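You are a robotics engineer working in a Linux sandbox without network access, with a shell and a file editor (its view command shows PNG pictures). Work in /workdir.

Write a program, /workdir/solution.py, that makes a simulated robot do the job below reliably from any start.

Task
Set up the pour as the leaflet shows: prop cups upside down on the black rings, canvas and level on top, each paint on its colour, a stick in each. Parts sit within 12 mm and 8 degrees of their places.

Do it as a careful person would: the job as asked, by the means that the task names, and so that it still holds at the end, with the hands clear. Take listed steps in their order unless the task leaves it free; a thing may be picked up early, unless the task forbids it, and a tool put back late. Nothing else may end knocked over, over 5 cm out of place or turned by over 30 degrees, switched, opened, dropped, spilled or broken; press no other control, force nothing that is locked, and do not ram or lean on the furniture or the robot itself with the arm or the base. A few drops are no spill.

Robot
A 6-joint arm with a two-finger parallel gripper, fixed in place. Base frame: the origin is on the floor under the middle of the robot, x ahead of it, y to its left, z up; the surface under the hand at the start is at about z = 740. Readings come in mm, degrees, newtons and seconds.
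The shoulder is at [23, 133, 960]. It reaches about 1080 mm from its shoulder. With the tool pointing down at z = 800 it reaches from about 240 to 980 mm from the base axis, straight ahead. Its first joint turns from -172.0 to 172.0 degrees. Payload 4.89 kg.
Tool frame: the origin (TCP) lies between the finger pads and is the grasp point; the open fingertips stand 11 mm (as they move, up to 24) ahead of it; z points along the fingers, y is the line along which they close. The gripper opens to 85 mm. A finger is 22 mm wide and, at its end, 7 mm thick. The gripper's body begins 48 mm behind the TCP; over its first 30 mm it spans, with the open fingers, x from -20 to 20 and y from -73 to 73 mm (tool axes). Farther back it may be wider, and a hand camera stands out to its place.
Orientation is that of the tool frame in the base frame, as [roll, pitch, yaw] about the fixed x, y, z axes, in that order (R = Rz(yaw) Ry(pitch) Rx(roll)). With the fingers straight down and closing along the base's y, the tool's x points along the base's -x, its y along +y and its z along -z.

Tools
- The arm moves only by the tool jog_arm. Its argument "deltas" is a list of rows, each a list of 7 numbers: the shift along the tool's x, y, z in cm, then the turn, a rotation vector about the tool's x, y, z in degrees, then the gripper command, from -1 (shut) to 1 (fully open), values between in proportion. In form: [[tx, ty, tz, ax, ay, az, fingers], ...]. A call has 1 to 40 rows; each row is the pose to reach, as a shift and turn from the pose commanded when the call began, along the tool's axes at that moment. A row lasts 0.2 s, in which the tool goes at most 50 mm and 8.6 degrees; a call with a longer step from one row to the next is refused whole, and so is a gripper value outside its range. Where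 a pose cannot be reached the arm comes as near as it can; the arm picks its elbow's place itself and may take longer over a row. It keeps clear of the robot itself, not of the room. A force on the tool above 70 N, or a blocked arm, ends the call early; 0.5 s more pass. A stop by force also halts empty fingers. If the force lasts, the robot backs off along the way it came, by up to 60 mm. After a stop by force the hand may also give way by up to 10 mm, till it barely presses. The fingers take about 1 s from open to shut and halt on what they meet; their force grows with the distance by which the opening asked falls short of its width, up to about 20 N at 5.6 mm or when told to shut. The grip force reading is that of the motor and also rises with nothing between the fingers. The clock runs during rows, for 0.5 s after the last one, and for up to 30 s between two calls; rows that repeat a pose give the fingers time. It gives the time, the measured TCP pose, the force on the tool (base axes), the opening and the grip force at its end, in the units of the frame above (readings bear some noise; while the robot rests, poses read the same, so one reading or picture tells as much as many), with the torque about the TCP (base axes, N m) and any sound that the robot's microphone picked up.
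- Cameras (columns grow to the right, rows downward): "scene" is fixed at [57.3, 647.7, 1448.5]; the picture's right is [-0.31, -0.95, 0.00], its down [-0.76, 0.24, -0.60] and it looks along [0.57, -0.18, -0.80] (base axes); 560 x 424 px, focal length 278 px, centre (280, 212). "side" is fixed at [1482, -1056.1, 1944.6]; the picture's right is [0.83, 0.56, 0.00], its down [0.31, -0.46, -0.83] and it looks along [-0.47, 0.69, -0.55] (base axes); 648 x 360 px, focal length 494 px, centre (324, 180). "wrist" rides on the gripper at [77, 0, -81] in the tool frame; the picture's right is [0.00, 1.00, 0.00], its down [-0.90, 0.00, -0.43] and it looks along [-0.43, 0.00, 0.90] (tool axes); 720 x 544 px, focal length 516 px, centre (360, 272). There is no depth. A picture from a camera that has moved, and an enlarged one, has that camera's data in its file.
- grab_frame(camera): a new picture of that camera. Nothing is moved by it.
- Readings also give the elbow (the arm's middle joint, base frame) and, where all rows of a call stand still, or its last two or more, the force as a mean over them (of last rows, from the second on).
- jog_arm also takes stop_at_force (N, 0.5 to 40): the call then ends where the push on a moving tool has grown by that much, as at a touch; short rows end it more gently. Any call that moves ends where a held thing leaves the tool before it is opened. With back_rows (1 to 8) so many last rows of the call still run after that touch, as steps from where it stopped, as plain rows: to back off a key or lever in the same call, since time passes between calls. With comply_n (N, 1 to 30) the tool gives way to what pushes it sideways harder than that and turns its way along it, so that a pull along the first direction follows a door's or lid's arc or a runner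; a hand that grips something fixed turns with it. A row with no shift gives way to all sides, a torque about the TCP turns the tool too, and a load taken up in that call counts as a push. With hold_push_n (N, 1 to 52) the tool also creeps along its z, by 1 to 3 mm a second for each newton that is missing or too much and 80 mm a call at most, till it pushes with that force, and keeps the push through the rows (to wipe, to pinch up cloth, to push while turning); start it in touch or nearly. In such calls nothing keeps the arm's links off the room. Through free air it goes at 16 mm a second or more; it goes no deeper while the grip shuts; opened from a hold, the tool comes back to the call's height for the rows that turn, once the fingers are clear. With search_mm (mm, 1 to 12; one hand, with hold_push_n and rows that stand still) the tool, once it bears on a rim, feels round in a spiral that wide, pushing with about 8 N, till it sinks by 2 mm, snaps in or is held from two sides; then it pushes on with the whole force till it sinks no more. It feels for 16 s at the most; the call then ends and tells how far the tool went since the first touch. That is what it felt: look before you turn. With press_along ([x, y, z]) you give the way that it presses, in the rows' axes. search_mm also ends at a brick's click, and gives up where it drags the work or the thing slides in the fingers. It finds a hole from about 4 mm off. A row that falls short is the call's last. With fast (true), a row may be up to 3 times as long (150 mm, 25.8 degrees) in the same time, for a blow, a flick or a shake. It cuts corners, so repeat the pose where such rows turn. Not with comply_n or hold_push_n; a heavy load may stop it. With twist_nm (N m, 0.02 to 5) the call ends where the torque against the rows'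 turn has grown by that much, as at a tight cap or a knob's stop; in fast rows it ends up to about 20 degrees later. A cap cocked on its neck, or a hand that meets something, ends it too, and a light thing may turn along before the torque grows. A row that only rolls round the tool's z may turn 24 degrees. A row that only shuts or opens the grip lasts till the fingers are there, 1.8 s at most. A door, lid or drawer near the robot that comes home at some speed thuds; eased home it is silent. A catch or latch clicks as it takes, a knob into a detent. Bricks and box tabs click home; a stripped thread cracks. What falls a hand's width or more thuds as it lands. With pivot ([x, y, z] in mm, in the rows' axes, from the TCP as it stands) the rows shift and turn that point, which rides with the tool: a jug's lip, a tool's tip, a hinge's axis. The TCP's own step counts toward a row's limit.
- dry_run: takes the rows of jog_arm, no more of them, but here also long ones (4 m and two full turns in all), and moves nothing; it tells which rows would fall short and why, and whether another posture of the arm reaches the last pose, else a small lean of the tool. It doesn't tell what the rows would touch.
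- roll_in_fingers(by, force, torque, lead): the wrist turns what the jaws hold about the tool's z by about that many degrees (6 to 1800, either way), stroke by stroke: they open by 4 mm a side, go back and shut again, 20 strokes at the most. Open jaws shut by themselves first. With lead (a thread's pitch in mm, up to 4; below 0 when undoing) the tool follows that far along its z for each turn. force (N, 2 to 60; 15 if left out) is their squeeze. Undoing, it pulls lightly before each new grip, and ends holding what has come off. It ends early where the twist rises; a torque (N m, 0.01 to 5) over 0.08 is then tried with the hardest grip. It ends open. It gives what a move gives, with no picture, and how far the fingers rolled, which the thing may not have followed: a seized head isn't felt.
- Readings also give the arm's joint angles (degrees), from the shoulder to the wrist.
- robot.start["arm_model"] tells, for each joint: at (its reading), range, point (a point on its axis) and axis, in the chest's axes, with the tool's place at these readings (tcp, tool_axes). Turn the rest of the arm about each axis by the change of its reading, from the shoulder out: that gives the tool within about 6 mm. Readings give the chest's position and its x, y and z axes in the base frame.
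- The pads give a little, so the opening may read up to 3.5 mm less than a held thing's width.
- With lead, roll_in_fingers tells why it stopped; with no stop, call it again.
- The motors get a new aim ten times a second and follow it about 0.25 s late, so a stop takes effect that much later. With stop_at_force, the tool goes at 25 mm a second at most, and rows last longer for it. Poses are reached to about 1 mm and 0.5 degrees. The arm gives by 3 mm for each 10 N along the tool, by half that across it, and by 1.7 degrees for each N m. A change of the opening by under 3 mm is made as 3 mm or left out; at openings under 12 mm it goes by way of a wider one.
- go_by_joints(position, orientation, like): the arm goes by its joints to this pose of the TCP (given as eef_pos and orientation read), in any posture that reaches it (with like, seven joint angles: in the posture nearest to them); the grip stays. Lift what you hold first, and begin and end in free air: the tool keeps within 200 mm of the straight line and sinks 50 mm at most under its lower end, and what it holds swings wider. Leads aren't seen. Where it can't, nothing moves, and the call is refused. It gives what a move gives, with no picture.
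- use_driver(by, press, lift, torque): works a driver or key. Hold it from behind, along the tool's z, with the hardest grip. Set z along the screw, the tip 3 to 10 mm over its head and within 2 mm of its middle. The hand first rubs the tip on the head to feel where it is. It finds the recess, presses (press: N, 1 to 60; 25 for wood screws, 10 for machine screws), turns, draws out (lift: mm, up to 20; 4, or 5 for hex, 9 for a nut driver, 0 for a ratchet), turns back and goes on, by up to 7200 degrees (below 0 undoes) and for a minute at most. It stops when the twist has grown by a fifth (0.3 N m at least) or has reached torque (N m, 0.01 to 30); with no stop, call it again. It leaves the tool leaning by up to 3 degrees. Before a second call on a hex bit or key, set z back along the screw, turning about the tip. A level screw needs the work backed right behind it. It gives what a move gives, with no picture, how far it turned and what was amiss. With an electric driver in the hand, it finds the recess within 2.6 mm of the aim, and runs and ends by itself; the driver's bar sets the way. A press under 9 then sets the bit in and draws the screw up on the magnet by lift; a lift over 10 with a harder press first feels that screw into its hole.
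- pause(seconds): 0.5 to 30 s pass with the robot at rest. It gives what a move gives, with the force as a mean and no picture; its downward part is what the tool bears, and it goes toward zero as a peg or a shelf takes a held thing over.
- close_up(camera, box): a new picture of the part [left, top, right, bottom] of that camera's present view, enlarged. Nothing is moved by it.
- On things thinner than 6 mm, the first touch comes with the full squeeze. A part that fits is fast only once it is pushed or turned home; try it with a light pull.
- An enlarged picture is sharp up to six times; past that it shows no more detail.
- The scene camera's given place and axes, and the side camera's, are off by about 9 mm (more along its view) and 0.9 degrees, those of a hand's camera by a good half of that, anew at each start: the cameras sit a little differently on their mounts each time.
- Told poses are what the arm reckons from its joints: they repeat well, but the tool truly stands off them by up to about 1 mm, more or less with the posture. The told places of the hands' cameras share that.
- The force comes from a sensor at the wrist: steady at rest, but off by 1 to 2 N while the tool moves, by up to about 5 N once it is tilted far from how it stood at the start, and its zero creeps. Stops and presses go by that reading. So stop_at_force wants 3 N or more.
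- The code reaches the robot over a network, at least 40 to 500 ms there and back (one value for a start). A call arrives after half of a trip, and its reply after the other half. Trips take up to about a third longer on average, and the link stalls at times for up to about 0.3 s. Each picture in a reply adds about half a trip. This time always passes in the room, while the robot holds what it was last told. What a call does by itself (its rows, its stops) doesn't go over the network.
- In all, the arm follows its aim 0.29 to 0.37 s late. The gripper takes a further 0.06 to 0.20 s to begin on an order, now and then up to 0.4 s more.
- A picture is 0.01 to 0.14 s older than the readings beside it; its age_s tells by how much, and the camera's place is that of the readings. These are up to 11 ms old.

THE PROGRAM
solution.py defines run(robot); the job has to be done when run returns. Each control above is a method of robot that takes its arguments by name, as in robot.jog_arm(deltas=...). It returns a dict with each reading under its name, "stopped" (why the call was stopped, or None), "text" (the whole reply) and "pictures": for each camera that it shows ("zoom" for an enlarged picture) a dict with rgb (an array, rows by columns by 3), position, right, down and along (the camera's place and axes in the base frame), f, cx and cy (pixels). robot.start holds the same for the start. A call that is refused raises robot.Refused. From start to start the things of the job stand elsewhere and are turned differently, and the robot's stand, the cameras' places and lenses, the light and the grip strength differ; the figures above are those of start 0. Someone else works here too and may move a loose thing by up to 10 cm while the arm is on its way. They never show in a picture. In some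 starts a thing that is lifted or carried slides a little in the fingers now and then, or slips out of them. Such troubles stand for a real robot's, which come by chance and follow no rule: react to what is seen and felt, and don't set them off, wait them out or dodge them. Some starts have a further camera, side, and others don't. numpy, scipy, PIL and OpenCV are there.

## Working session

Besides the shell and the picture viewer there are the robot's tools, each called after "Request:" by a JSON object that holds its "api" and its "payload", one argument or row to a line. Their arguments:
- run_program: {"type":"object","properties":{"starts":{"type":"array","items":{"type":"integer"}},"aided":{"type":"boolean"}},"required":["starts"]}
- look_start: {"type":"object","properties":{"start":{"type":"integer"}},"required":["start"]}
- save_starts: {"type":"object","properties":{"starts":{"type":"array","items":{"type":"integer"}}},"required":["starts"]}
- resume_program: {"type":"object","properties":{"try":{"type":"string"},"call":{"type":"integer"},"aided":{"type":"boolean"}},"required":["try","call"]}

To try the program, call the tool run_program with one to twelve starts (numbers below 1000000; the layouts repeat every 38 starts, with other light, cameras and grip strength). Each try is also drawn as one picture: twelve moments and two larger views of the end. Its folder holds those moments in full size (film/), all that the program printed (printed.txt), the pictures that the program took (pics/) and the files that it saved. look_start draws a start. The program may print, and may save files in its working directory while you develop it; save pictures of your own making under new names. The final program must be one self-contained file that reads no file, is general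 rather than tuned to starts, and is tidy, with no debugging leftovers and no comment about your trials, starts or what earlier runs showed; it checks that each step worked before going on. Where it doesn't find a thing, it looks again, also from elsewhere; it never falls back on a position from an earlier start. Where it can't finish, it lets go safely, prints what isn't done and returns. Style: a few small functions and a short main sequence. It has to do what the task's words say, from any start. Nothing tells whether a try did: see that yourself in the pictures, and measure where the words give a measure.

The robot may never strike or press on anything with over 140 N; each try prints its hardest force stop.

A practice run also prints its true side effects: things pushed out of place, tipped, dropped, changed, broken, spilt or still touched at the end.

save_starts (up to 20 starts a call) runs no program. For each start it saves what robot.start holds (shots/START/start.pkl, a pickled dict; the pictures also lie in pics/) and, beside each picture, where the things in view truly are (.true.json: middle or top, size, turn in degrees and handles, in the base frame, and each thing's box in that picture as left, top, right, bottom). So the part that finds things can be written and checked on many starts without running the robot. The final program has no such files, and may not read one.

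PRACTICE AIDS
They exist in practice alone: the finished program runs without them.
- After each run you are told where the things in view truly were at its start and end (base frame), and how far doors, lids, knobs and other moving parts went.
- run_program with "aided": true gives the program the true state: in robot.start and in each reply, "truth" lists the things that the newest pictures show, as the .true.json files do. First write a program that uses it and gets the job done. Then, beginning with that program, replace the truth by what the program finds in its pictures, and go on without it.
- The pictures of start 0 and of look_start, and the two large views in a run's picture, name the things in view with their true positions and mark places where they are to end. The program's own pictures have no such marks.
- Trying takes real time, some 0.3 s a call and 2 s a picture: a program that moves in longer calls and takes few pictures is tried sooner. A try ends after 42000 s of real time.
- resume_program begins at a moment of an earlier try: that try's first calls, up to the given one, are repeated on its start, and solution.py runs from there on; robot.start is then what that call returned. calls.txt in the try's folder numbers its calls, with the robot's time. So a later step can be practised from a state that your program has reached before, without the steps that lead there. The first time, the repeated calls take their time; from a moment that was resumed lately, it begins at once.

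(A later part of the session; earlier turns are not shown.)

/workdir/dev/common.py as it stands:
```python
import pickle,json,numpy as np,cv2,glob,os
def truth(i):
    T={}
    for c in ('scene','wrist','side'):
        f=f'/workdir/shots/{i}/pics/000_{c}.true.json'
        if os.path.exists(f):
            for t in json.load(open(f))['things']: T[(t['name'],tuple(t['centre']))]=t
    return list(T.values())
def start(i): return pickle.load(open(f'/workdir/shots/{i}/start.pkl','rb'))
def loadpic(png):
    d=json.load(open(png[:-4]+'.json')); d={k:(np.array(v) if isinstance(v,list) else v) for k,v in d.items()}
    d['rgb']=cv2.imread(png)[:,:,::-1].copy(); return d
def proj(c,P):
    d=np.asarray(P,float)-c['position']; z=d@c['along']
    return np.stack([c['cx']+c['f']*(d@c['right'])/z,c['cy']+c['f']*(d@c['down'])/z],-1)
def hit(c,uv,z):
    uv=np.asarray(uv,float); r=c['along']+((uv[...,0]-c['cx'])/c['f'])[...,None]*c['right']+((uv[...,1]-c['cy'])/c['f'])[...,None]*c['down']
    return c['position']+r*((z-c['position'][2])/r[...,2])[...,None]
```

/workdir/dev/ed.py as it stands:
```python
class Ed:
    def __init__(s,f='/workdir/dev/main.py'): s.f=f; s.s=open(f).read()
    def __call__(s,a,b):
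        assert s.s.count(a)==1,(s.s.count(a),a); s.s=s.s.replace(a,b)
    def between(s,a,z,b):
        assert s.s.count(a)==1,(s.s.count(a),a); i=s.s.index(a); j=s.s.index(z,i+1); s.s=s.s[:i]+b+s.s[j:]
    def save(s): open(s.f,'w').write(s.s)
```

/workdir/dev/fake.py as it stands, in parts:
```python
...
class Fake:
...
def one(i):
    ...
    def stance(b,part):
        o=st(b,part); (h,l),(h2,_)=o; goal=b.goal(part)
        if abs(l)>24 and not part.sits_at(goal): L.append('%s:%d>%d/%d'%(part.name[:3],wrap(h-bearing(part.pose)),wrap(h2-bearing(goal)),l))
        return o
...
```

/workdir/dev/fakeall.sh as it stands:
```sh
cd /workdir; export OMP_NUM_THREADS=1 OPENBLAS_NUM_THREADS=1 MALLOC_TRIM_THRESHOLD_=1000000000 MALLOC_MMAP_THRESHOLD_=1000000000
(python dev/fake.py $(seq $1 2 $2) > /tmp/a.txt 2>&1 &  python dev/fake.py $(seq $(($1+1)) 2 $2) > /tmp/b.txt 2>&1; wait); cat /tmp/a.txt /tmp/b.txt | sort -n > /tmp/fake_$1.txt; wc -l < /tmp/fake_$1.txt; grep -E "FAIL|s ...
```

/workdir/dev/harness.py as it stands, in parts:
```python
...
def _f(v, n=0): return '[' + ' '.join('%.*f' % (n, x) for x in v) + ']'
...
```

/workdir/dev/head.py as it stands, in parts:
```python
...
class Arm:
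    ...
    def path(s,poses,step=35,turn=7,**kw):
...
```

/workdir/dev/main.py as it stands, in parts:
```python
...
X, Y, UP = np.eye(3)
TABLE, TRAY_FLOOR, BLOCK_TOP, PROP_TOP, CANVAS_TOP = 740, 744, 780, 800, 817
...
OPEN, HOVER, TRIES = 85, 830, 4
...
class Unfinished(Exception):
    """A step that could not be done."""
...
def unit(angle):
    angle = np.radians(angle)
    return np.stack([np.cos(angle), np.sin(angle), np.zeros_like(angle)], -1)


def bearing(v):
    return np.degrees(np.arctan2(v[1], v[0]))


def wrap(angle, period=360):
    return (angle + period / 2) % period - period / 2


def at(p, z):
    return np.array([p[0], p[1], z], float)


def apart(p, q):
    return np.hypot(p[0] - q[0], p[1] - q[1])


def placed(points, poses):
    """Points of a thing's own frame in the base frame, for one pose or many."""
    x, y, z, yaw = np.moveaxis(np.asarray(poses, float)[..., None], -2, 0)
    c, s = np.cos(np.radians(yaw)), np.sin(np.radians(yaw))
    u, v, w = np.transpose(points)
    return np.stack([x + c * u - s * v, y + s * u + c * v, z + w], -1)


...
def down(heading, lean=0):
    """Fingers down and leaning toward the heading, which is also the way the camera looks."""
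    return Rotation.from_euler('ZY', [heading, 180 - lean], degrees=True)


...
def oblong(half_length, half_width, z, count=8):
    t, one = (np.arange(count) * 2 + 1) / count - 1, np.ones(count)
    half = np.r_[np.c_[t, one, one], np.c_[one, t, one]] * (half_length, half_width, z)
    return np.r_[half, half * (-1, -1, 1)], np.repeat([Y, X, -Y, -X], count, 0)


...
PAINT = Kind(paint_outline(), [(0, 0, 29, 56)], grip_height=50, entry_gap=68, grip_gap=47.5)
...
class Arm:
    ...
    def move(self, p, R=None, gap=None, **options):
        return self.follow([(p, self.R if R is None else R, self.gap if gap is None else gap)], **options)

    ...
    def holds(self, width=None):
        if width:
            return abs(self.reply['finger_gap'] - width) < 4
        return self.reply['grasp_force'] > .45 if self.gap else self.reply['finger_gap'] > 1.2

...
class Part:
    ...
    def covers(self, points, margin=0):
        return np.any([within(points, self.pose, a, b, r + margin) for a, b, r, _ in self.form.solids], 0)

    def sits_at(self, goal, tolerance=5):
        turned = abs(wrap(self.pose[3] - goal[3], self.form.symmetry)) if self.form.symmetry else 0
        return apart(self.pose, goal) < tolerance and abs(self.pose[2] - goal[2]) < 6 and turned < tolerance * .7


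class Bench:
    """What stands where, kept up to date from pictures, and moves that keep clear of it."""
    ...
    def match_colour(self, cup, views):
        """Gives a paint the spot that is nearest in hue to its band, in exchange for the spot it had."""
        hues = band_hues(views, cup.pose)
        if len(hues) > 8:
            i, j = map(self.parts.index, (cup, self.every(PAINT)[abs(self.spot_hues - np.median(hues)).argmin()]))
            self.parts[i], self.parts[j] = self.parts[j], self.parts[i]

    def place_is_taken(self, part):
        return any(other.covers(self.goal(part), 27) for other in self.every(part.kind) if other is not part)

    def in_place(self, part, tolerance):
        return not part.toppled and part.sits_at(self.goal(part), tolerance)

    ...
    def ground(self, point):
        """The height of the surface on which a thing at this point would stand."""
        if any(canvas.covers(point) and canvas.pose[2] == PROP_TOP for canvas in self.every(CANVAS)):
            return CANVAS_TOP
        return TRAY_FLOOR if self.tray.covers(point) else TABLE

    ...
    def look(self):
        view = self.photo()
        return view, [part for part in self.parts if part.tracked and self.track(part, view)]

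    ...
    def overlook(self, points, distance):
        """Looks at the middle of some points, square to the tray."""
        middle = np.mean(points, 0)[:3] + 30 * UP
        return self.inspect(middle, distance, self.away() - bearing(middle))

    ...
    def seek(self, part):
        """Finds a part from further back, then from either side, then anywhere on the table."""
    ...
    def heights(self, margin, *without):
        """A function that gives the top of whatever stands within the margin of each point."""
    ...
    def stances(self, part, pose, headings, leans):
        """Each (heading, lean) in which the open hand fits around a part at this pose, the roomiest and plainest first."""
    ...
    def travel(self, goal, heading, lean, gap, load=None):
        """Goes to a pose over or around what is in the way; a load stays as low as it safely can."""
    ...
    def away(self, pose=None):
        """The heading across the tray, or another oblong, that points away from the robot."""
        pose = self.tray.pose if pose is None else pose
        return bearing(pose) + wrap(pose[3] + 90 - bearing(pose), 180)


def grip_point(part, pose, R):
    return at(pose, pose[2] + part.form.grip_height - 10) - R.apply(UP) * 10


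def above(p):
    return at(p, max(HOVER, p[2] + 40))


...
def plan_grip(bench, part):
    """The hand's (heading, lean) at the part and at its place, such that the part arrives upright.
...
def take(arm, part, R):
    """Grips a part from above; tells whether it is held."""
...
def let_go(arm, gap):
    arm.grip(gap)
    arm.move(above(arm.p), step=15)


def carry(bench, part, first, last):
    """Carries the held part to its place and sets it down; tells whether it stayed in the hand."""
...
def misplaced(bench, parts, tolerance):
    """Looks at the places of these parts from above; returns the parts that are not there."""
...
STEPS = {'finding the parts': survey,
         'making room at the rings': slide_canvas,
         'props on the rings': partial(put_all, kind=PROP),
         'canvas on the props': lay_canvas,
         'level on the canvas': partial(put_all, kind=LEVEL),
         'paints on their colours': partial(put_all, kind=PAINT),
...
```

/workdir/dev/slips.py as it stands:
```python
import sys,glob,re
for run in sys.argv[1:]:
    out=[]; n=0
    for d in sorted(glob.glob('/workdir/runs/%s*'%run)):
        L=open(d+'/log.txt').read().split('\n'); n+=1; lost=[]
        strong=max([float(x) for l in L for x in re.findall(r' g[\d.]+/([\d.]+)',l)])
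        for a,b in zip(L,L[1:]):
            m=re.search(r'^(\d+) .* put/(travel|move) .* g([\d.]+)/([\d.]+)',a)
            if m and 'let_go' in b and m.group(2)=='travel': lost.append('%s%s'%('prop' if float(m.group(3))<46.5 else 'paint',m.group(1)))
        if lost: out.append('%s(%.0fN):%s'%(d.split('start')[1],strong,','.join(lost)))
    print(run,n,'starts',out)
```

View /tmp/t.png

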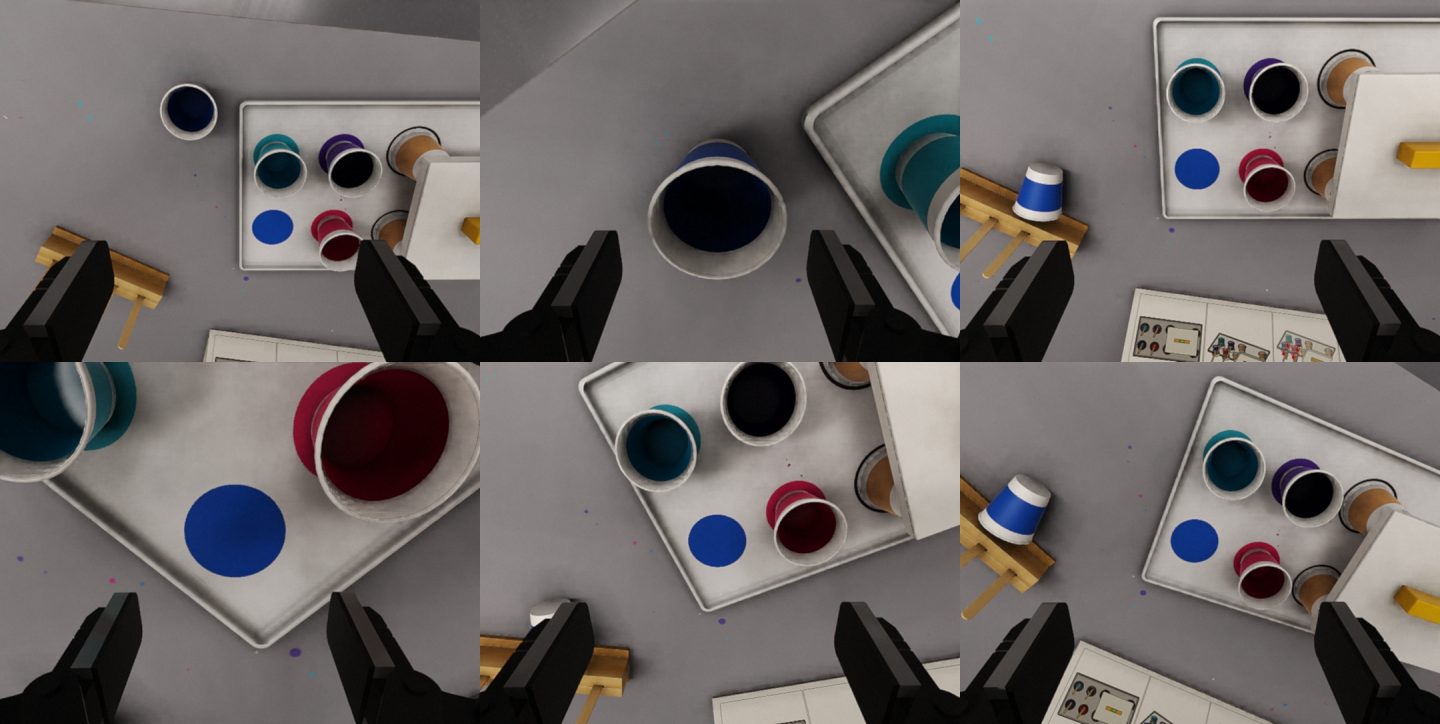

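```bash
cd /workdir/dev; cat fake.py; echo ------; cat topple.py; echo ------; cat top.py; echo -----; cat build.sh; echo ------; cat harness.py; echo -----; cat sum.py
```

```text
import sys,pickle,time,traceback,io,contextlib,os; sys.path.insert(0,'/workdir/dev')
import numpy as np, main as M
from main import *
from base import Kin
from common import truth,start
np.set_printoptions(precision=0,suppress=True,linewidth=200)
K6=[0,1,3,4,5,6]
LAY=pickle.load(open('/workdir/dev/layouts.pkl','rb'))
K={'tray':TRAY,'canvas':CANVAS,'prop cup':PROP,'paint cup':PAINT,'level':LEVEL,'stick holder':HOLDER,'leaflet':LEAFLET,'block':BLOCK}
def ring(n,p):
    a,b,r,_=K[n].solids[0]
    return placed(circle(r,0,48)[0] if r else oblong(a,b,0,30)[0],p)
def clear(n,p,P,gap):
    return not any(Part(m,K[m],q).covers(ring(n,p),gap).any() or Part(n,K[n],p).covers(ring(m,q),gap).any() for m,q in P)
def layout(i):
    if i<38: return [(n,p.copy()) for n,p in LAY[i]]
    g=np.random.default_rng(i); gap=float(os.environ.get('GAP',18))
    while True:
        B=LAY[int(g.integers(38))]; tray=B[0][1]+np.r_[g.uniform(-15,15,2),0,g.uniform(-3,3)]; P=[('tray',tray)]
        for k in (1,12,11,10,2,3,4,5,6,7,8,9):
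            for _ in range(200):
                O=LAY[int(g.integers(38))]; n,p=O[k]; p=p+np.r_[tray[:2]-O[0][1][:2]+g.uniform(-15,15,2),0,g.uniform(-4,4)]
                if n=='canvas':
                    if clear('block',p,P,22): P+=[(n,p),('block',p-(0,0,40,0))]; break
                elif clear(n,p,P,{'leaflet':30,'level':25}.get(n,gap)) and clear(n,p,[q for q in P if q[0]=='leaflet'],34) and (n=='leaflet' or np.hypot(*p[:2])<{'prop cup':1070,'paint cup':1095}.get(n,1000)): P.append((n,p)); break
            else: break
        else: return P
class Fake:
    class Refused(Exception): pass
    def __init__(s,i):
        s.start=start(i%38); s.k=Kin(s.start); s.q=np.array(s.start['joint angles'])[K6]; s.gap=85; s.notes=[]; s.rows=0; s.spare=np.full(6,999.)
    def reply(s):
        p,R,_,_=s.k.fk(s.q); g=s.gap
        if g<1: g=17 if abs(R[2,2])<.5 else 10 if p[2]>850 and s.stick else 18
        return dict(eef_pos=p,orientation=Rotation.from_matrix(R).as_euler('xyz',degrees=True),stopped=None,finger_gap=g,grasp_force=5)
    stick=False
    def jog_arm(s,deltas,**kw):
        p0,R0,_,_=s.k.fk(s.q); last=np.zeros(7); assert len(deltas)<=40
        for d in np.array(deltas):
            assert np.linalg.norm(d[:3]-last[:3])<5 and (Rotation.from_rotvec(last[3:6],degrees=True).inv()*Rotation.from_rotvec(d[3:6],degrees=True)).magnitude()<np.radians(8.6); last=d
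            p=p0+R0@d[:3]*10; R=R0@Rotation.from_rotvec(d[3:6],degrees=True).as_matrix(); q=s.k.ik(p,R,s.q); s.gap=(d[6]+1)*42.5; s.rows+=1
            if q is None or (q<s.k.range[:,0]).any() or (q>s.k.range[:,1]).any():
                s.notes.append(('short',[f.name for f in traceback.extract_stack()[-5:-2]],p,q)); break
            s.spare=np.minimum(s.spare,np.minimum(q-s.k.range[:,0],s.k.range[:,1]-q)); s.q=q
        return s.reply()
    def dry_run(s,deltas): return dict(text='ok')
    def pause(s,seconds): return s.reply()
    def go_by_joints(s,position,orientation,like): s.q=np.array(like)[K6]; return s.reply()
def one(i):
    r=Fake(i); L=[]; B=[]
    def survey(b):
        B.append(b); b.sweep(560,1150,10)
        b.parts=[Part(n,K[n],p,n not in('block','leaflet')) for n,p in layout(i)]
        b.tray=b.parts[0]
        for turn in (80,-80):
            h=b.away()+turn; b.travel(at(b.tray.pose[:3]-unit(h)*110,1060),h,0,OPEN)
        Bench.match_colour=lambda *a:None; np.random.seed(i)
        class V: sample=lambda *a:[0]
        assign_places(b,[V()]); c=b.every(PAINT); b.parts=[p for p in b.parts if p.kind is not PAINT]+[c[j] for j in np.random.permutation(4)]
    STEPS['finding the parts']=survey; Bench.photo=lambda s:None; Bench.track=lambda *a:True
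    def search(k,v,c,*a): r.stick=True; return [(c.copy(),1)]
    Kind.search=search
    st=M.plan_grip; jw=M.jaws; tr=Bench.travel; hi=[]
    def stance(b,part):
        o=st(b,part); (h,l),(h2,_)=o; goal=b.goal(part)
        if abs(l)>24 and not part.sits_at(goal): L.append('%s:%d>%d/%d'%(part.name[:3],wrap(h-bearing(part.pose)),wrap(h2-bearing(goal)),l))
        return o
    sk=[]
    def jaws(b,pose,off,skew,*a): sk.append(skew); return jw(b,pose,off,skew,*a)
    pt=M.put; g=np.random.default_rng(i); T=[]
    def put(b,part):
        if os.environ.get('TOP') and part.kind in TOPPLED:
            old=part.pose.copy()
            for _ in range(99):
                t=g.uniform(0,1); q=old*(1-t)+b.goal(part)*t+np.r_[g.uniform(-50,50,2),0,0]; q[2]=b.ground(q); q[3]=g.uniform(0,360)
                if not any(o.covers(q,36) for o in b.parts if o is not part and o is not b.tray): break
            part.pose,part.toppled=q,True
            try: pt(b,part); T.append('+'); return
            except Unfinished as e:
                T.append('[%s r%d y%d %s]'%(part.name[:3],np.hypot(*q[:2]),wrap(q[3]-bearing(q)),str(e)[:16])); part.pose,part.toppled=old,False
                b.arm.move(at(b.arm.p,900),gap=68)
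        pt(b,part)
    M.put=put
    M.plan_grip=stance; M.jaws=jaws; t0=time.time(); o=io.StringIO()
    with contextlib.redirect_stdout(o): M.run(r)
    M.plan_grip=st; M.jaws=jw; M.put=pt; L=T or L; L=[''.join(L)] if T else L; o=o.getvalue().strip()
    print(i,'ok' if 'set up' in o else 'FAIL '+o.split('. Not done: ')[0][16:]+' @'+o.split('Not done: ')[1].split(';')[0],'%.0fs'%(time.time()-t0),'skew',sk[-1:],' '.join(dict.fromkeys(L)),r.notes[:1] or '',flush=True)
    return B[0]
if __name__=='__main__':
    for i in map(int,sys.argv[1:]): one(i)
------


# ---- topple injection: lays some cups on their side, somewhere along their way
_put = put
_trng = None
def put(bench, part):
    global _trng
    arm = bench.arm
    if _trng is None: _trng = np.random.default_rng(int(abs(arm.robot.start['eef_pos'][0]) * 10) + SEED)
    g = _trng
    if part.kind in TOPPLED and not hasattr(part, 'done') and g.random() < TOPPLE[part.name]:
        part.done = True
        hover(bench, part)
        H = bench.away() + np.arange(0, 360, 7.5)
        for _ in range(40):
            t = g.uniform(0, 1); q = part.pose * (1 - t) + bench.goal(part) * t + np.r_[g.uniform(-30, 30, 2), 0, 0]
            q[2] = bench.ground(q) + 6
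            if any(o.covers(q, 50) for o in bench.parts if o is not part and o is not bench.tray): continue
            l1, l2 = ((32, -40), (-32, 40))[g.integers(2)]
            a = next(bench.stances(part, part.pose, H, [l1]), None); b = next(bench.stances(part, q, [g.uniform(0, 360)], [l2]), None)
            if a and b:
                try:
                    p = above(grip_point(part, part.pose, down(*a))); bench.travel(p, *a, 68)
                    if take(arm, part, down(*a)):
                        p = grip_point(part, q, down(*b)) - (10 if part.kind is PAINT else 0) * UP
                        bench.travel(p + 14 * UP, *b, arm.gap, part); arm.move(p, step=3, stop_at_force=3)
                        part.pose[:3] = at(arm.p, bench.ground(arm.p))
                        print('  TOPPLE', part.name, _f(q), 'top toward %.0f' % (b[0] + (0 if l2 < 0 else 180)), file=_L)
                except Unfinished as e:
                    print('  inject failed', e, file=_L); arm.move(arm.p - 30 * UP, step=3, stop_at_force=3)
                let_go(arm, 68)
                break
        try: _put(bench, part); print('  RESULT ok', part.name, file=_L)
        except Unfinished as e: print('  RESULT', e, file=_L); raise
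    else: _put(bench, part)
_pg = plan_grip
def plan_grip(bench, part):
    o = _pg(bench, part)
    if part.toppled: print('  PLAN toppled', _f(part.pose), _f(o[0]), _f(o[1]), file=_L)
    return o
del STEPS['a stick in each paint'], STEPS['last look']
------
import sys,re,glob
for d in sorted(glob.glob('/workdir/runs/%s*'%sys.argv[1])):
    print('==',d.split('/')[-1]); on=False; n=0; out=[]
    for l in open(d+'/log.txt').read().split('\n'):
        m=re.match(r'(\d+) ',l)
        if m: n=int(m.group(1))
        if l.startswith('  TOPPLE'): on=True; out=[str(n)+l]
        elif on:
            if 'RESULT' in l: print(' | '.join(out+[l.strip()])); on=False
            elif 'PLAN' in l: out.append('plan'+l.split(']',1)[1])
            elif 'saw' in l and ('TOPPLED' in l or 'JUMP' in l): out.append('%d%s'%(n,re.sub(r'\.\d\b','',l[7:]).replace(' cup','').replace('TOPPLED','T').replace(' JUMP','')))
            elif 'PIC' in l and 'seek' in l: out.append('%d seek'%n)
            elif 'take/grip' in l and 'jog25' in l: out.append('%d grip %s'%(n,re.search(r'g[\d.]+/[\d.]+',l).group(0)))
            elif 'STOP' in l: out.append('%d STOP %s z%s'%(n,l.split()[3],re.findall(r'\[([^]]*)\]',l)[0].split()[2]))
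            if 'HEARD' in l: out.append('%d'%n+l[l.index('HEARD'):])
-----
cd /workdir; cat dev/main.py dev/harness.py > solution.py; python -c "import solution" && rm -f log.txt
------


# ================= dev harness
import traceback as _tb, time as _time
_L = open('log.txt', 'w', buffering=1)
def _f(v, n=0): return '[' + ' '.join('%.*f' % (n, x) for x in v) + ']'
class _Logged:
    def __init__(s, r): s.r, s.start, s.Refused, s.n = r, r.start, r.Refused, 0
    def __getattr__(s, name):
        def call(**kw):
            s.n += 1
            who = '/'.join(f.name for f in _tb.extract_stack()[:-1] if f.name not in ('run', '<module>', 'call', '<listcomp>', 'follow', 'photo', '_look2', 'put_all', 'set_props', 'lay_canvas', 'add_sticks', 'survey') and 'solution' in f.filename)
            try: o = getattr(s.r, name)(**kw)
            except s.Refused as e:
                print(s.n, name, who, 'REFUSED', e, file=_L); raise
            if name == 'grab_frame':
                s.last = o
                print(s.n, 'PIC', who, file=_L)
                for t in o.get('truth') or []: print('      truth', t['name'], _f(t['centre'], 1), t.get('yaw'), t.get('size'), file=_L)
            elif name == 'dry_run': print(s.n, 'DRY', who, o['text'][:150], file=_L)
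            else:
                print(s.n, 't%.0f' % o['t'], name[:3] + str(len(kw.get('deltas', ''))), who, _f(o['eef_pos']), _f(o['orientation']), 'F', _f(o['contact_force'], 1), 'g%.1f/%.1f' % (o['finger_gap'], o['grasp_force']),
                      ('STOP:' + o['stopped'][:70] + (" row's line" if "row's line" in o['stopped'] else '')) if o['stopped'] else '', ('HEARD:' + str(o['heard'])) if o.get('heard') else '', file=_L)
            return o
        return call
_look = Bench.look
def _look2(b):
    before = {p: p.pose.copy() for p in b.parts}
    v, seen = _look(b)
    for p in seen:
        d = apart(before[p], p.pose)
        print("    saw", p.name + (" TOPPLED" if p.toppled else ""), _f(p.pose, 1), 'd%.1f' % d, 's%.2f' % match(p.form.outline, [v], p.pose, 2), 'JUMP' if d > 8 else '', file=_L)
    return v, seen
Bench.look = _look2
_mc = Bench.match_colour
def _mc2(b, cup, views):
    h, i = band_hues(views, cup.pose), b.every(PAINT).index(cup); _mc(b, cup, views); j = b.every(PAINT).index(cup)
    print('    hue', len(h), '%.0f' % (np.median(h) - b.spot_hues[j] if len(h) else 999), i, j, 'SWAP' if i != j and len(views) == 1 else '', file=_L)
Bench.match_colour = _mc2
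_survey = survey
def survey(b):
    t = _time.time(); o = _survey(b)
    print('  mount', _f(b.mount, 1), 'cpu %.0f' % (_time.time() - t), file=_L)
    for p in sorted(b.parts, key=lambda p: p is not b.tray): print('  part', p.name, _f(p.pose, 1), file=_L)
    return o
STEPS['finding the parts'] = survey
_lo = look_over
def look_over(b):
    try: _lo(b)
    finally:
        v = View(b.arm.robot.last['pictures']['wrist'], 85, b.mount)
        print('  FINAL stirrers', _f([STIRRER.search([v], s.pose, 6, 1)[0][1] for s in b.every(STIRRER)], 2), 'off', _f([apart(p.pose, b.goal(p)) for k in (PROP, CANVAS, LEVEL, PAINT) for p in b.every(k)], 1), file=_L)
STEPS['last look'] = look_over
_run = run
def run(robot):
    try: _run(_Logged(robot))
    except Exception:
        print(_tb.format_exc()[-600:])
-----
import sys,re,glob
for d in sorted(glob.glob('/workdir/runs/%s*'%sys.argv[1]),key=lambda d:int(d.split('start')[1])):
    L=open(d+'/log.txt').read().split('\n'); out=[]; n=0
    pr=open(d+'/printed.txt').read().strip()
    takes=sum('take/grip' in l and 'jog' in l for l in L)
    low=[]
    for l in L:
        m=re.match(r'(\d+) ',l)
        if m: n=int(m.group(1))
        if 'HEARD' in l: out.append('%d %s %s'%(n,l.split()[3],l.split('HEARD:')[1]))
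        elif 'JUMP' in l: out.append('%d'%n+' '.join(re.sub(r'\[.*\]','',l).split()[1:-1]).join((' ','')))
        elif 'SWAP' in l: out.append('%d'%n+l)
        elif 'REFUSED' in l: out.append(l[:150])
        elif 'PIC' in l and 'seek' in l: out.append('%d seek'%n)
        elif 'STOP' in l and not (re.search(r' (put/move|\S*stand_stick|carry_canvas/move) ',l) and 'force on the tool changed' in l) and 'grip' not in l.split()[3]: out.append('%d STOP %s %s'%(n,l.split()[3],re.search(r'g[\d.]+/[\d.]+',l).group(0)))
        m=re.search(r'saw (\w+).* s([\d.]+)',l)
        if m and float(m.group(2))<.38: low.append('%d:%s%s'%(n,m.group(1)[:3],m.group(2)[1:]))
    print(d.split('/')[-1],'n',n,'takes',takes,'' if pr=='The pour is set up.' else pr[-200:],'|','; '.join(out[:14]),('| low '+' '.join(low[:6])) if low else '')
```

```bash
cd /workdir/dev && python3 - <<'E'
from ed import Ed
rep=Ed()
rep('''            if not self.tray or all((p - self.tray.pose[:3]) @ unit(self.away()) > -120 for p in corners):
                yield corners
''','''            if not self.tray or all(map(self.over_table, corners)):
                yield corners

    def over_table(self, point):
        return (point - self.tray.pose[:3]) @ unit(self.away()) > -120

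    def free_places(self, part):
        """Places on the table around the tray with nothing but this part near them, the nearest to it first."""
        top, around = self.heights(50, part), np.r_[oblong(290, 200, 0)[0], oblong(350, 260, 0)[0]]
        places = [at(p, TABLE) for p in placed(around, self.tray.pose) if self.over_table(p) and top(p) == TABLE]
        return sorted(places, key=partial(apart, part.pose))

    def headings(self, kind, pose):
        """The headings in which the jaws are square to a thing."""
        return pose[3] + np.array([0, 180]) if kind.symmetry else self.away() + np.arange(0, 360, 7.5)
''')
rep('"""Corners to go by: none, or two that stay behind the tray\'s front edge, over the table."""','"""Corners to go by: none, or two that stay over the table."""')
rep.between('def plan_grip(bench, part):','def take(arm', '''def grips(bench, part, pose):
    """Each (heading, lean) in which the hand can take a part at this pose.

    Where the hand cannot come square to an oblong thing it comes askew, and the jaws turn the thing into line.
    """
    for skew in (0, 10, -10, 20, -20) if part.form.symmetry else (0,):
        yield from bench.stances(part, pose, bench.headings(part.form, pose) + skew, range(-40, 49, 8))


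def plan_direct(bench, part, pose):
    """The hand's (heading, lean) at this pose and at the part's goal, such that it arrives upright, and that goal."""
    goal = bench.goal(part)
    at_goal = cache(lambda lean: next(bench.stances(part, goal, bench.headings(part.kind, goal), [lean]), None))
    for heading, lean in grips(bench, part, pose):
        upright = lean + part.form.slant * np.sign(unit(heading) @ unit(pose[3]))
        if abs(upright) <= 52 and at_goal(upright):
            return (heading, lean), at_goal(upright), goal


def plan_stopover(bench, part):
    """The like for a part that lies awkwardly and is first laid at a free place, from which there is a direct plan."""
    for heading, lean in islice(grips(bench, part, part.pose), 1):
        for place, turn in product(bench.free_places(part)[:10], (180, 135, 225, 90, 270)):
            stop = np.r_[place, bearing(place) + turn]
            last = next(bench.stances(part, stop, [heading + stop[3] - part.pose[3]], [lean]), None)
            if last and plan_direct(bench, part, stop):
                return (heading, lean), last, stop
    raise Unfinished(f'there is no room for the hand at the {part.name}')


def hover(bench, part):
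    """Brings the open hand over a part until a last look finds all as planned; returns the plan."""
    for _ in range(TRIES + 1):
        form, goal, expected = part.form, bench.goal(part), {other: other.pose.copy() for other in bench.parts}
        (heading, lean), last, target = plan_direct(bench, part, part.pose) or plan_stopover(bench, part)
        p = above(grip_point(part, part.pose, down(heading, lean)))
        bench.travel(p, heading, lean / 2 if part.toppled else lean, max(form.entry_gap, 60))
        bench.arm.move(p)
        view, seen = bench.look()
        if part not in seen:
            bench.seek(part)
            continue
        if part.form is PAINT:
            bench.match_colour(part, [view])
        if part.form is form and apart(goal, bench.goal(part)) < 5 and all(other.sits_at(expected[other]) for other in seen):
            turned = wrap(part.pose[3] - expected[part][3], 180) if form.symmetry else 0
            return (heading + turned, lean), last, bench.goal(part) if np.array_equal(target, goal) else target
    raise Unfinished(f'the {part.name} cannot be approached')


''')
rep.between('def carry(bench, part, first, last):','def misplaced(', '''def carry(bench, part, first, last, target):
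    """Carries the held part to the target and sets it down; tells whether it has come to its goal."""
    arm = bench.arm
    p, part.pose[3] = grip_point(part, target, down(*last)), first[0]
    bench.travel(p + 14 * UP, *last, arm.gap, part)
    part.toppled = part.toppled and first[1] == last[1]
    if not arm.holds():
        part.pose[:3] = at(arm.p, bench.ground(arm.p))
        return False
    arm.move(p + 14 * UP, step=15)
    arm.move(p - UP, step=1.5, stop_at_force=3)
    part.pose = target
    return bench.in_place(part, 5)


def put(bench, part):
    """Looks over the way and brings a cup or the level to its place, until a close look finds it there."""
    arrived = False
    for _ in range(TRIES + 3):
        if not arrived:
            bench.overlook([part.pose, bench.goal(part)], 400)
        first, last, target = hover(bench, part)
        if bench.in_place(part, 5) or bench.place_is_taken(part):
            return
        arrived = take(bench.arm, part, down(*first)) and carry(bench, part, first, last, target)
        let_go(bench.arm, part.kind.entry_gap)
    raise Unfinished(f'the {part.name} does not stay in its place')


''')
rep.save()
E
python - <<'E'
import re
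s=open('/workdir/dev/fake.py').read()
s=s.replace("st=M.plan_grip; jw","st=M.plan_stopover; jw")
a=s.index("    def stance(b,part):"); z=s.index("    sk=[]")
s=s[:a]+'''    def stance(b,part):
        t=time.time()
        try: return st(b,part)
        finally: T.append('S%.0f'%(time.time()-t))
'''+s[z:]
s=s.replace("M.plan_grip=stance","M.plan_stopover=stance").replace("M.plan_grip=st;","M.plan_stopover=st;")
s=s.replace("g.uniform(-50,50,2),0,0]; q[2]=b.ground(q)","g.uniform(-120,120,2),0,0]; q[2]=b.ground(q)")
s=s.replace("if not any(o.covers(q,36) for o in b.parts if o is not part and o is not b.tray): break","if b.over_table(q[:3]) and not any(o.covers(q,31) for o in b.parts if o is not part and o is not b.tray): break")
open('/workdir/dev/fake.py','w').write(s)
E
cd /workdir; time TOP=1 bash dev/fakeall.sh 0 15; cat /tmp/fake_0.txt | cut -c1-250
```

```text
16
0 ok 18s skew [0] ++++++++ 
1 ok 41s skew [0] +S2[pro r958 y74 there is no room]+S1+++S9[pai r883 y26 the way is block]+ 
2 ok 21s skew [0] ++++++++ 
3 ok 25s skew [0] +S2+++++++ 
4 ok 31s skew [0] +S1+S3++++++ 
5 ok 35s skew [0] S11+++S1+++++ 
6 ok 26s skew [0] S2+++++S1+++ 
7 ok 60s skew [0] S19+S5++++++S6[pai r1001 y-165 the way is block] 
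8 ok 18s skew [15] +S1+++++++ 
9 ok 24s skew [0] +++++S1++S1+ 
10 ok 17s skew [0] ++++++++ 
11 ok 22s skew [0] +S1+++++++ 
12 ok 28s skew [0] ++++S3++++ 
13 ok 23s skew [0] ++++++S1+S2[pai r605 y-37 there is no room] 
14 ok 15s skew [0] ++++++++ 
15 ok 31s skew [5] +++S3+S2[pai r783 y-130 there is no room]+S2++ 
real	4m20.624s
user	7m12.321s
sys	0m0.344s
```

```bash
cd /workdir/dev && python3 - <<'E'
from ed import Ed
rep=Ed()
rep('''    """The hand's (heading, lean) at this pose and at the part's goal, such that it arrives upright, and that goal."""''',
    '''    """The hand's (heading, lean) at this pose of a part and at its goal, such that it arrives upright; no stopover."""''')
rep('return (heading, lean), at_goal(upright), goal','return (heading, lean), at_goal(upright), None')
rep('(heading, lean), last, target = plan_direct','(heading, lean), last, stop = plan_direct')
rep('''            turned = wrap(part.pose[3] - expected[part][3], 180) if form.symmetry else 0
            return (heading + turned, lean), last, bench.goal(part) if np.array_equal(target, goal) else target
''','''            return (heading + (wrap(part.pose[3] - expected[part][3], 180) if form.symmetry else 0), lean), last, stop
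''')
rep.between('def carry(bench, part, first, last, target):','def put(', '''def carry(bench, part, first, last, stop):
    """Carries the held part to its stopover, or else its goal, and sets it down; tells whether it is at its goal."""
    arm, target = bench.arm, bench.goal(part) if stop is None else stop
    p, part.pose[3] = grip_point(part, target, down(*last)), first[0]
    bench.travel(p + 14 * UP, *last, arm.gap, part)
    part.toppled = part.toppled and stop is not None
    if not arm.holds():
        part.pose[:3] = at(arm.p, bench.ground(arm.p))
        return False
    arm.move(p + 14 * UP, step=15)
    arm.move(p - UP, step=1.5, stop_at_force=3)
    part.pose = target
    return stop is None


''')
rep('first, last, target = hover(bench, part)','first, last, stop = hover(bench, part)')
rep('carry(bench, part, first, last, target)\n        let_go','carry(bench, part, first, last, stop)\n        let_go')
rep.save()
E
cd /workdir; cat > /tmp/dbg.py <<'E'
import sys,os; os.environ['TOP']='1'; sys.path.insert(0,'/workdir/dev')
import fake, main as M, traceback
from main import *
tr=Bench.travel
def travel(b,goal,h,l,gap,load=None):
    try: return tr(b,goal,h,l,gap,load)
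    except Unfinished:
        a=b.arm; hn=bearing(a.R.apply(Y))-90
        print('BLOCK',[f.name for f in traceback.extract_stack()[-4:-1]],'from',a.p,'r%.0f h%.0f lean%.0f'%(np.hypot(*a.p[:2]),wrap(hn-bearing(a.p)),np.degrees(np.arcsin(a.R.apply(UP)@unit(hn)))),'to',goal,'r%.0f h%.0f l%.0f'%(np.hypot(*goal[:2]),wrap(h-bearing(goal)),l),file=sys.stderr); raise
Bench.travel=travel
fake.one(int(sys.argv[1]))
E
export OMP_NUM_THREADS=1; (python /tmp/dbg.py 1 & python /tmp/dbg.py 7; wait) 2>&1 | cut -c1-250
```

```text
BLOCK ['put', 'put', 'carry'] from [854. 229. 774.] r884 h27 lean-0 to [865. 418. 788.] r961 h90 l0
1 ok 50s skew [0] +S3[pro r958 y74 there is no room]+S2+++S10[pai r883 y26 the way is block]+ 
BLOCK ['put', 'put', 'hover'] from [ 755.  325. 1051.] r822 h19 lean0 to [933. 360. 830.] r1000 h14 l4
7 ok 77s skew [0] S27+S8++++++S7[pai r1001 y-165 the way is block] 
```

```bash
cd /workdir/dev && python3 - <<'E'
from ed import Ed
rep=Ed()
rep('lean / 2 if part.toppled else lean','lean / 2 if part.toppled and stop is None else lean')
rep('"""Places on the table around the tray with nothing but this part near them, the nearest to it first."""','"""Places around the tray with nothing but this part near them, the nearest to it and to the robot first."""')
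rep('return sorted(places, key=partial(apart, part.pose))','return sorted(places, key=lambda p: apart(p, part.pose) + np.hypot(*p[:2]))')
rep.save()
E
cd /workdir; time TOP=1 bash dev/fakeall.sh 0 25; cat /tmp/fake_0.txt | cut -c1-250 | grep S
```

```text
26
1 ok 27s skew [0] +S2[pro r958 y74 there is no room]+S1+++S1++ 
3 ok 22s skew [0] +S2+++++++ 
4 ok 27s skew [0] +S1+S3++++++ 
5 ok 31s skew [0] S9+++S1+++++ 
6 ok 23s skew [0] S2+++++S1+++ 
7 ok 41s skew [0] S12+S5++++++S1+ 
8 ok 17s skew [15] +S1+++++++ 
9 ok 22s skew [0] +++++S1++S1+ 
11 ok 20s skew [0] +S1+++++++ 
12 ok 21s skew [0] ++++S1++++ 
13 ok 24s skew [0] ++++++S1+S2[pai r605 y-37 there is no room] 
15 ok 33s skew [5] +++S3+S2[pai r783 y-130 there is no room]+S2++ 
16 ok 19s skew [15] ++S2++++++ 
20 ok 31s skew [15] +S1++++S1+S3++ 
21 ok 26s skew [0] +++S1++++S2[pai r696 y86 there is no room] 
22 ok 19s skew [0] ++S1++++++ 
23 ok 17s skew [0] ++++++S1++ 
24 ok 41s skew [0] S6+S1++S2++S2+++ 
25 ok 19s skew [0] +++++S1+++ 
real	5m10.400s
user	9m46.241s
sys	0m0.392s
```

```bash
cd /workdir/dev && python3 - <<'E'
s=open('topple.py').read()
a=s.index('_pg = plan_grip'); z=s.index("del STEPS")
s=s[:a]+'''_pd, _ps, _cy = plan_direct, plan_stopover, carry
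def plan_direct(bench, part, pose):
    if FORCE and part.toppled and pose is part.pose and not hasattr(part, 'shifted'): return None
    o = _pd(bench, part, pose)
    if o and part.toppled and pose is part.pose: print('  PLAN toppled', _f(part.pose), _f(o[0]), _f(o[1]), file=_L)
    return o
def plan_stopover(bench, part):
    o = _ps(bench, part); print('  PLAN stop', _f(part.pose), 'STOP', _f(o[0]), _f(o[1]), _f(o[2]), file=_L); return o
def carry(bench, part, first, last, stop):
    if stop is not None: part.shifted = True
    return _cy(bench, part, first, last, stop)
'''+s[z:]
open('topple.py','w').write(s)
E
sed -i 's#(put/move|#(put/carry/move|#' sum.py; sed -i 's#put/(travel|move)#put/carry/(travel|move)#' slips.py
cd /workdir; (cat dev/main.py dev/harness.py; echo "TOPPLE={'prop cup':.4,'paint cup':.6}; SEED=5; FORCE=True"; cat dev/topple.py; echo "STEPS['props on the rings']=partial(put_all, kind=PROP)") > solution.py; python -c "import solution" && rm -f log.txt; echo built
```

```text
built
```

Request:
{"api": "run_program", "payload": {
  "starts": [3,8,12,13],
  "aided": true
}}

```text
start 3: the program ran to its end; ended at 1029 s after 404 calls; force stops 0; side effects: none; picture: runs/044_start3/film.png
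truly, at the start (base frame, mm): marked pouring tray middle [467.0, 388.0, 746.0], turned -50.0 degrees; empty prop cup middle [345.0, 661.0, 768.0], turned -64.0 degrees; empty prop cup middle [249.0, 764.0, 768.0], turned -64.0 degrees; empty prop cup middle [435.0, 695.0, 768.0], turned -36.0 degrees; empty prop cup middle [383.0, 774.0, 768.0], turned -31.0 degrees; oblong blank canvas middle [199.0, 593.0, 788.0], turned -53.0 degrees; pocket level middle [738.0, 384.0, 754.0], turned 114.0 degrees; pink banded cup middle [690.0, 64.0, 768.0], turned 175.0 degrees; short stir stick middle [763.0, 273.0, 803.0], turned -43.0 degrees; blue banded cup middle [799.0, 89.0, 768.0], turned 119.0 degrees; short stir stick middle [792.0, 246.0, 803.0], turned -43.0 degrees; purple banded cup middle [694.0, 206.0, 768.0], turned -97.0 degrees; short stir stick middle [819.0, 221.0, 803.0], turned 137.0 degrees; teal banded cup middle [602.0, 120.0, 768.0], turned -120.0 degrees; short stir stick middle [848.0, 194.0, 803.0], turned 137.0 degrees; stick holder middle [806.0, 234.0, 758.0], turned -43.0 degrees
truly, at the end (base frame, mm): marked pouring tray middle [467.0, 388.0, 746.0], turned -50.0 degrees; empty prop cup middle [314.0, 479.0, 772.0], turned -102.0 degrees; empty prop cup middle [402.0, 553.0, 772.0], turned -161.0 degrees; empty prop cup middle [421.0, 353.0, 772.0], turned -52.0 degrees; empty prop cup middle [508.0, 426.0, 772.0], turned -55.0 degrees; oblong blank canvas middle [414.0, 453.0, 809.0], turned -49.0 degrees; pocket level middle [411.0, 453.0, 831.0], turned 130.0 degrees; pink banded cup middle [560.0, 357.0, 772.0], turned 124.0 degrees; short stir stick middle [763.0, 273.0, 803.0], turned -43.0 degrees; blue banded cup middle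 [612.0, 296.0, 772.0], turned 70.0 degrees; purple banded cup middle [480.0, 293.0, 772.0], turned 76.0 degrees; teal banded cup middle [535.0, 229.0, 772.0], turned -142.0 degrees; short stir stick middle [848.0, 194.0, 803.0], turned 137.0 degrees
The pour is set up.

start 8: the program ran to its end; ended at 950 s after 390 calls; force stops 0; side effects: none; picture: runs/044_start8/film.png
truly, at the start (base frame, mm): marked pouring tray middle [379.0, 405.0, 746.0], turned -49.0 degrees; empty prop cup middle [245.0, 689.0, 768.0], turned -63.0 degrees; empty prop cup middle [152.0, 770.0, 768.0], turned -48.0 degrees; empty prop cup middle [360.0, 738.0, 768.0], turned -43.0 degrees; empty prop cup middle [295.0, 816.0, 768.0], turned -75.0 degrees; oblong blank canvas middle [128.0, 575.0, 788.0], turned -68.0 degrees; pocket level middle [456.0, 650.0, 754.0], turned -22.0 degrees; pink banded cup middle [672.0, 243.0, 768.0], turned 108.0 degrees; short stir stick middle [663.0, 421.0, 803.0], turned -37.0 degrees; blue banded cup middle [596.0, 131.0, 768.0], turned -1.0 degrees; short stir stick middle [695.0, 397.0, 803.0], turned -37.0 degrees; purple banded cup middle [799.0, 268.0, 768.0], turned 26.0 degrees; short stir stick middle [724.0, 375.0, 803.0], turned 143.0 degrees; teal banded cup middle [790.0, 143.0, 768.0], turned 153.0 degrees; short stir stick middle [756.0, 350.0, 803.0], turned 143.0 degrees; stick holder middle [710.0, 386.0, 758.0], turned -37.0 degrees
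truly, at the end (base frame, mm): marked pouring tray middle [379.0, 405.0, 746.0], turned -49.0 degrees; empty prop cup middle [226.0, 496.0, 772.0], turned 6.0 degrees; empty prop cup middle [312.0, 571.0, 772.0], turned -71.0 degrees; empty prop cup middle [334.0, 370.0, 772.0], turned -57.0 degrees; empty prop cup middle [421.0, 444.0, 772.0], turned -162.0 degrees; oblong blank canvas middle [327.0, 469.0, 809.0], turned -48.0 degrees; pocket level middle [323.0, 471.0, 831.0], turned 131.0 degrees; pink banded cup middle [473.0, 376.0, 772.0], turned 109.0 degrees; short stir stick middle [663.0, 421.0, 803.0], turned -37.0 degrees; blue banded cup middle [525.0, 315.0, 772.0], turned -24.0 degrees; short stir stick middle [695.0, 397.0, 803.0], turned -37.0 degrees; purple banded cup middle [394.0, 308.0, 772.0], turned 56.0 degrees; short stir stick middle [724.0, 375.0, 803.0], turned 143.0 degrees; teal banded cup middle [446.0, 246.0, 772.0], turned 138.0 degrees; short stir stick middle [756.0, 350.0, 803.0], turned 143.0 degrees
The pour is set up.

start 12: the program ran to its end; ended at 934 s after 389 calls; force stops 0; side effects: none; picture: runs/044_start12/film.png
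truly, at the start (base frame, mm): marked pouring tray middle [508.0, 417.0, 746.0], turned -42.0 degrees; empty prop cup middle [517.0, 700.0, 768.0], turned -35.0 degrees; empty prop cup middle [300.0, 778.0, 768.0], turned -61.0 degrees; empty prop cup middle [462.0, 792.0, 768.0], turned -13.0 degrees; empty prop cup middle [390.0, 733.0, 768.0], turned -23.0 degrees; oblong blank canvas middle [277.0, 571.0, 788.0], turned -47.0 degrees; pocket level middle [778.0, 454.0, 754.0], turned 11.0 degrees; pink banded cup middle [725.0, 135.0, 768.0], turned 1.0 degrees; short stir stick middle [814.0, 319.0, 803.0], turned -51.0 degrees; blue banded cup middle [759.0, 240.0, 768.0], turned 160.0 degrees; short stir stick middle [839.0, 288.0, 803.0], turned -51.0 degrees; purple banded cup middle [941.0, 319.0, 768.0], turned 109.0 degrees; short stir stick middle [862.0, 259.0, 803.0], turned 129.0 degrees; teal banded cup middle [823.0, 173.0, 768.0], turned -17.0 degrees
truly, at the end (base frame, mm): marked pouring tray middle [508.0, 417.0, 746.0], turned -42.0 degrees; empty prop cup middle [468.0, 376.0, 772.0], turned -43.0 degrees; empty prop cup middle [422.0, 572.0, 772.0], turned -78.0 degrees; empty prop cup middle [545.0, 461.0, 772.0], turned 130.0 degrees; empty prop cup middle [346.0, 487.0, 772.0], turned -134.0 degrees; oblong blank canvas middle [445.0, 474.0, 809.0], turned -41.0 degrees; pocket level middle [445.0, 475.0, 831.0], turned -42.0 degrees; pink banded cup middle [603.0, 400.0, 772.0], turned 4.0 degrees; short stir stick middle [814.0, 319.0, 803.0], turned -51.0 degrees; blue banded cup middle [664.0, 344.0, 772.0], turned -81.0 degrees; short stir stick middle [839.0, 288.0, 803.0], turned -51.0 degrees; purple banded cup middle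 [536.0, 322.0, 772.0], turned -168.0 degrees; short stir stick middle [862.0, 259.0, 803.0], turned 129.0 degrees; teal banded cup middle [594.0, 268.0, 772.0], turned -33.0 degrees; short stir stick middle [887.0, 228.0, 803.0], turned 129.0 degrees
The pour is set up.

start 13: the program ran to its end; ended at 1125 s after 436 calls; force stops 0; side effects: pour prop4 broken; picture: runs/044_start13/film.png
truly, at the start (base frame, mm): marked pouring tray middle [477.0, 470.0, 746.0], turned 146.0 degrees; empty prop cup middle [262.0, 681.0, 768.0], turned -52.0 degrees; empty prop cup middle [181.0, 751.0, 768.0], turned -39.0 degrees; empty prop cup middle [352.0, 758.0, 768.0], turned -33.0 degrees; empty prop cup middle [251.0, 820.0, 768.0], turned -21.0 degrees; oblong blank canvas middle [97.0, 618.0, 788.0], turned -34.0 degrees; pocket level middle [815.0, 306.0, 754.0], turned -106.0 degrees; pink banded cup middle [490.0, 134.0, 768.0], turned 108.0 degrees; short stir stick middle [694.0, 282.0, 803.0], turned -45.0 degrees; blue banded cup middle [776.0, 50.0, 768.0], turned -100.0 degrees; short stir stick middle [722.0, 254.0, 803.0], turned -45.0 degrees; purple banded cup middle [592.0, 190.0, 768.0], turned -43.0 degrees; short stir stick middle [748.0, 228.0, 803.0], turned 135.0 degrees; teal banded cup middle [899.0, 272.0, 768.0], turned 150.0 degrees; short stir stick middle [777.0, 199.0, 803.0], turned 135.0 degrees; stick holder middle [735.0, 241.0, 758.0], turned -45.0 degrees
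truly, at the end (base frame, mm): marked pouring tray middle [477.0, 470.0, 746.0], turned 146.0 degrees; empty prop cup middle [448.0, 421.0, 772.0], turned -66.0 degrees; empty prop cup middle [511.0, 517.0, 772.0], turned -61.0 degrees; empty prop cup middle [585.0, 329.0, 772.0], turned -113.0 degrees; empty prop cup middle [647.0, 424.0, 772.0], turned 75.0 degrees; oblong blank canvas middle [550.0, 425.0, 809.0], turned -34.0 degrees; pocket level middle [548.0, 422.0, 831.0], turned 146.0 degrees; pink banded cup middle [491.0, 128.0, 768.0], turned 108.0 degrees; short stir stick middle [691.0, 283.0, 803.0], turned -47.0 degrees; blue banded cup middle [776.0, 50.0, 768.0], turned -100.0 degrees; short stir stick middle [715.0, 257.0, 803.0], turned 167.0 degrees; purple banded cup middle [435.0, 560.0, 772.0], turned -6.0 degrees; short stir stick middle [746.0, 229.0, 803.0], turned 132.0 degrees; teal banded cup middle [787.0, 302.0, 763.0], turned -124.0 degrees; short stir stick middle [774.0, 201.0, 803.0], turned 133.0 degrees; stick holder middle [733.0, 242.0, 758.0], turned -45.0 degrees
Stopped because the paint cup does not stay in its place. Not done: paints on their colours.
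```

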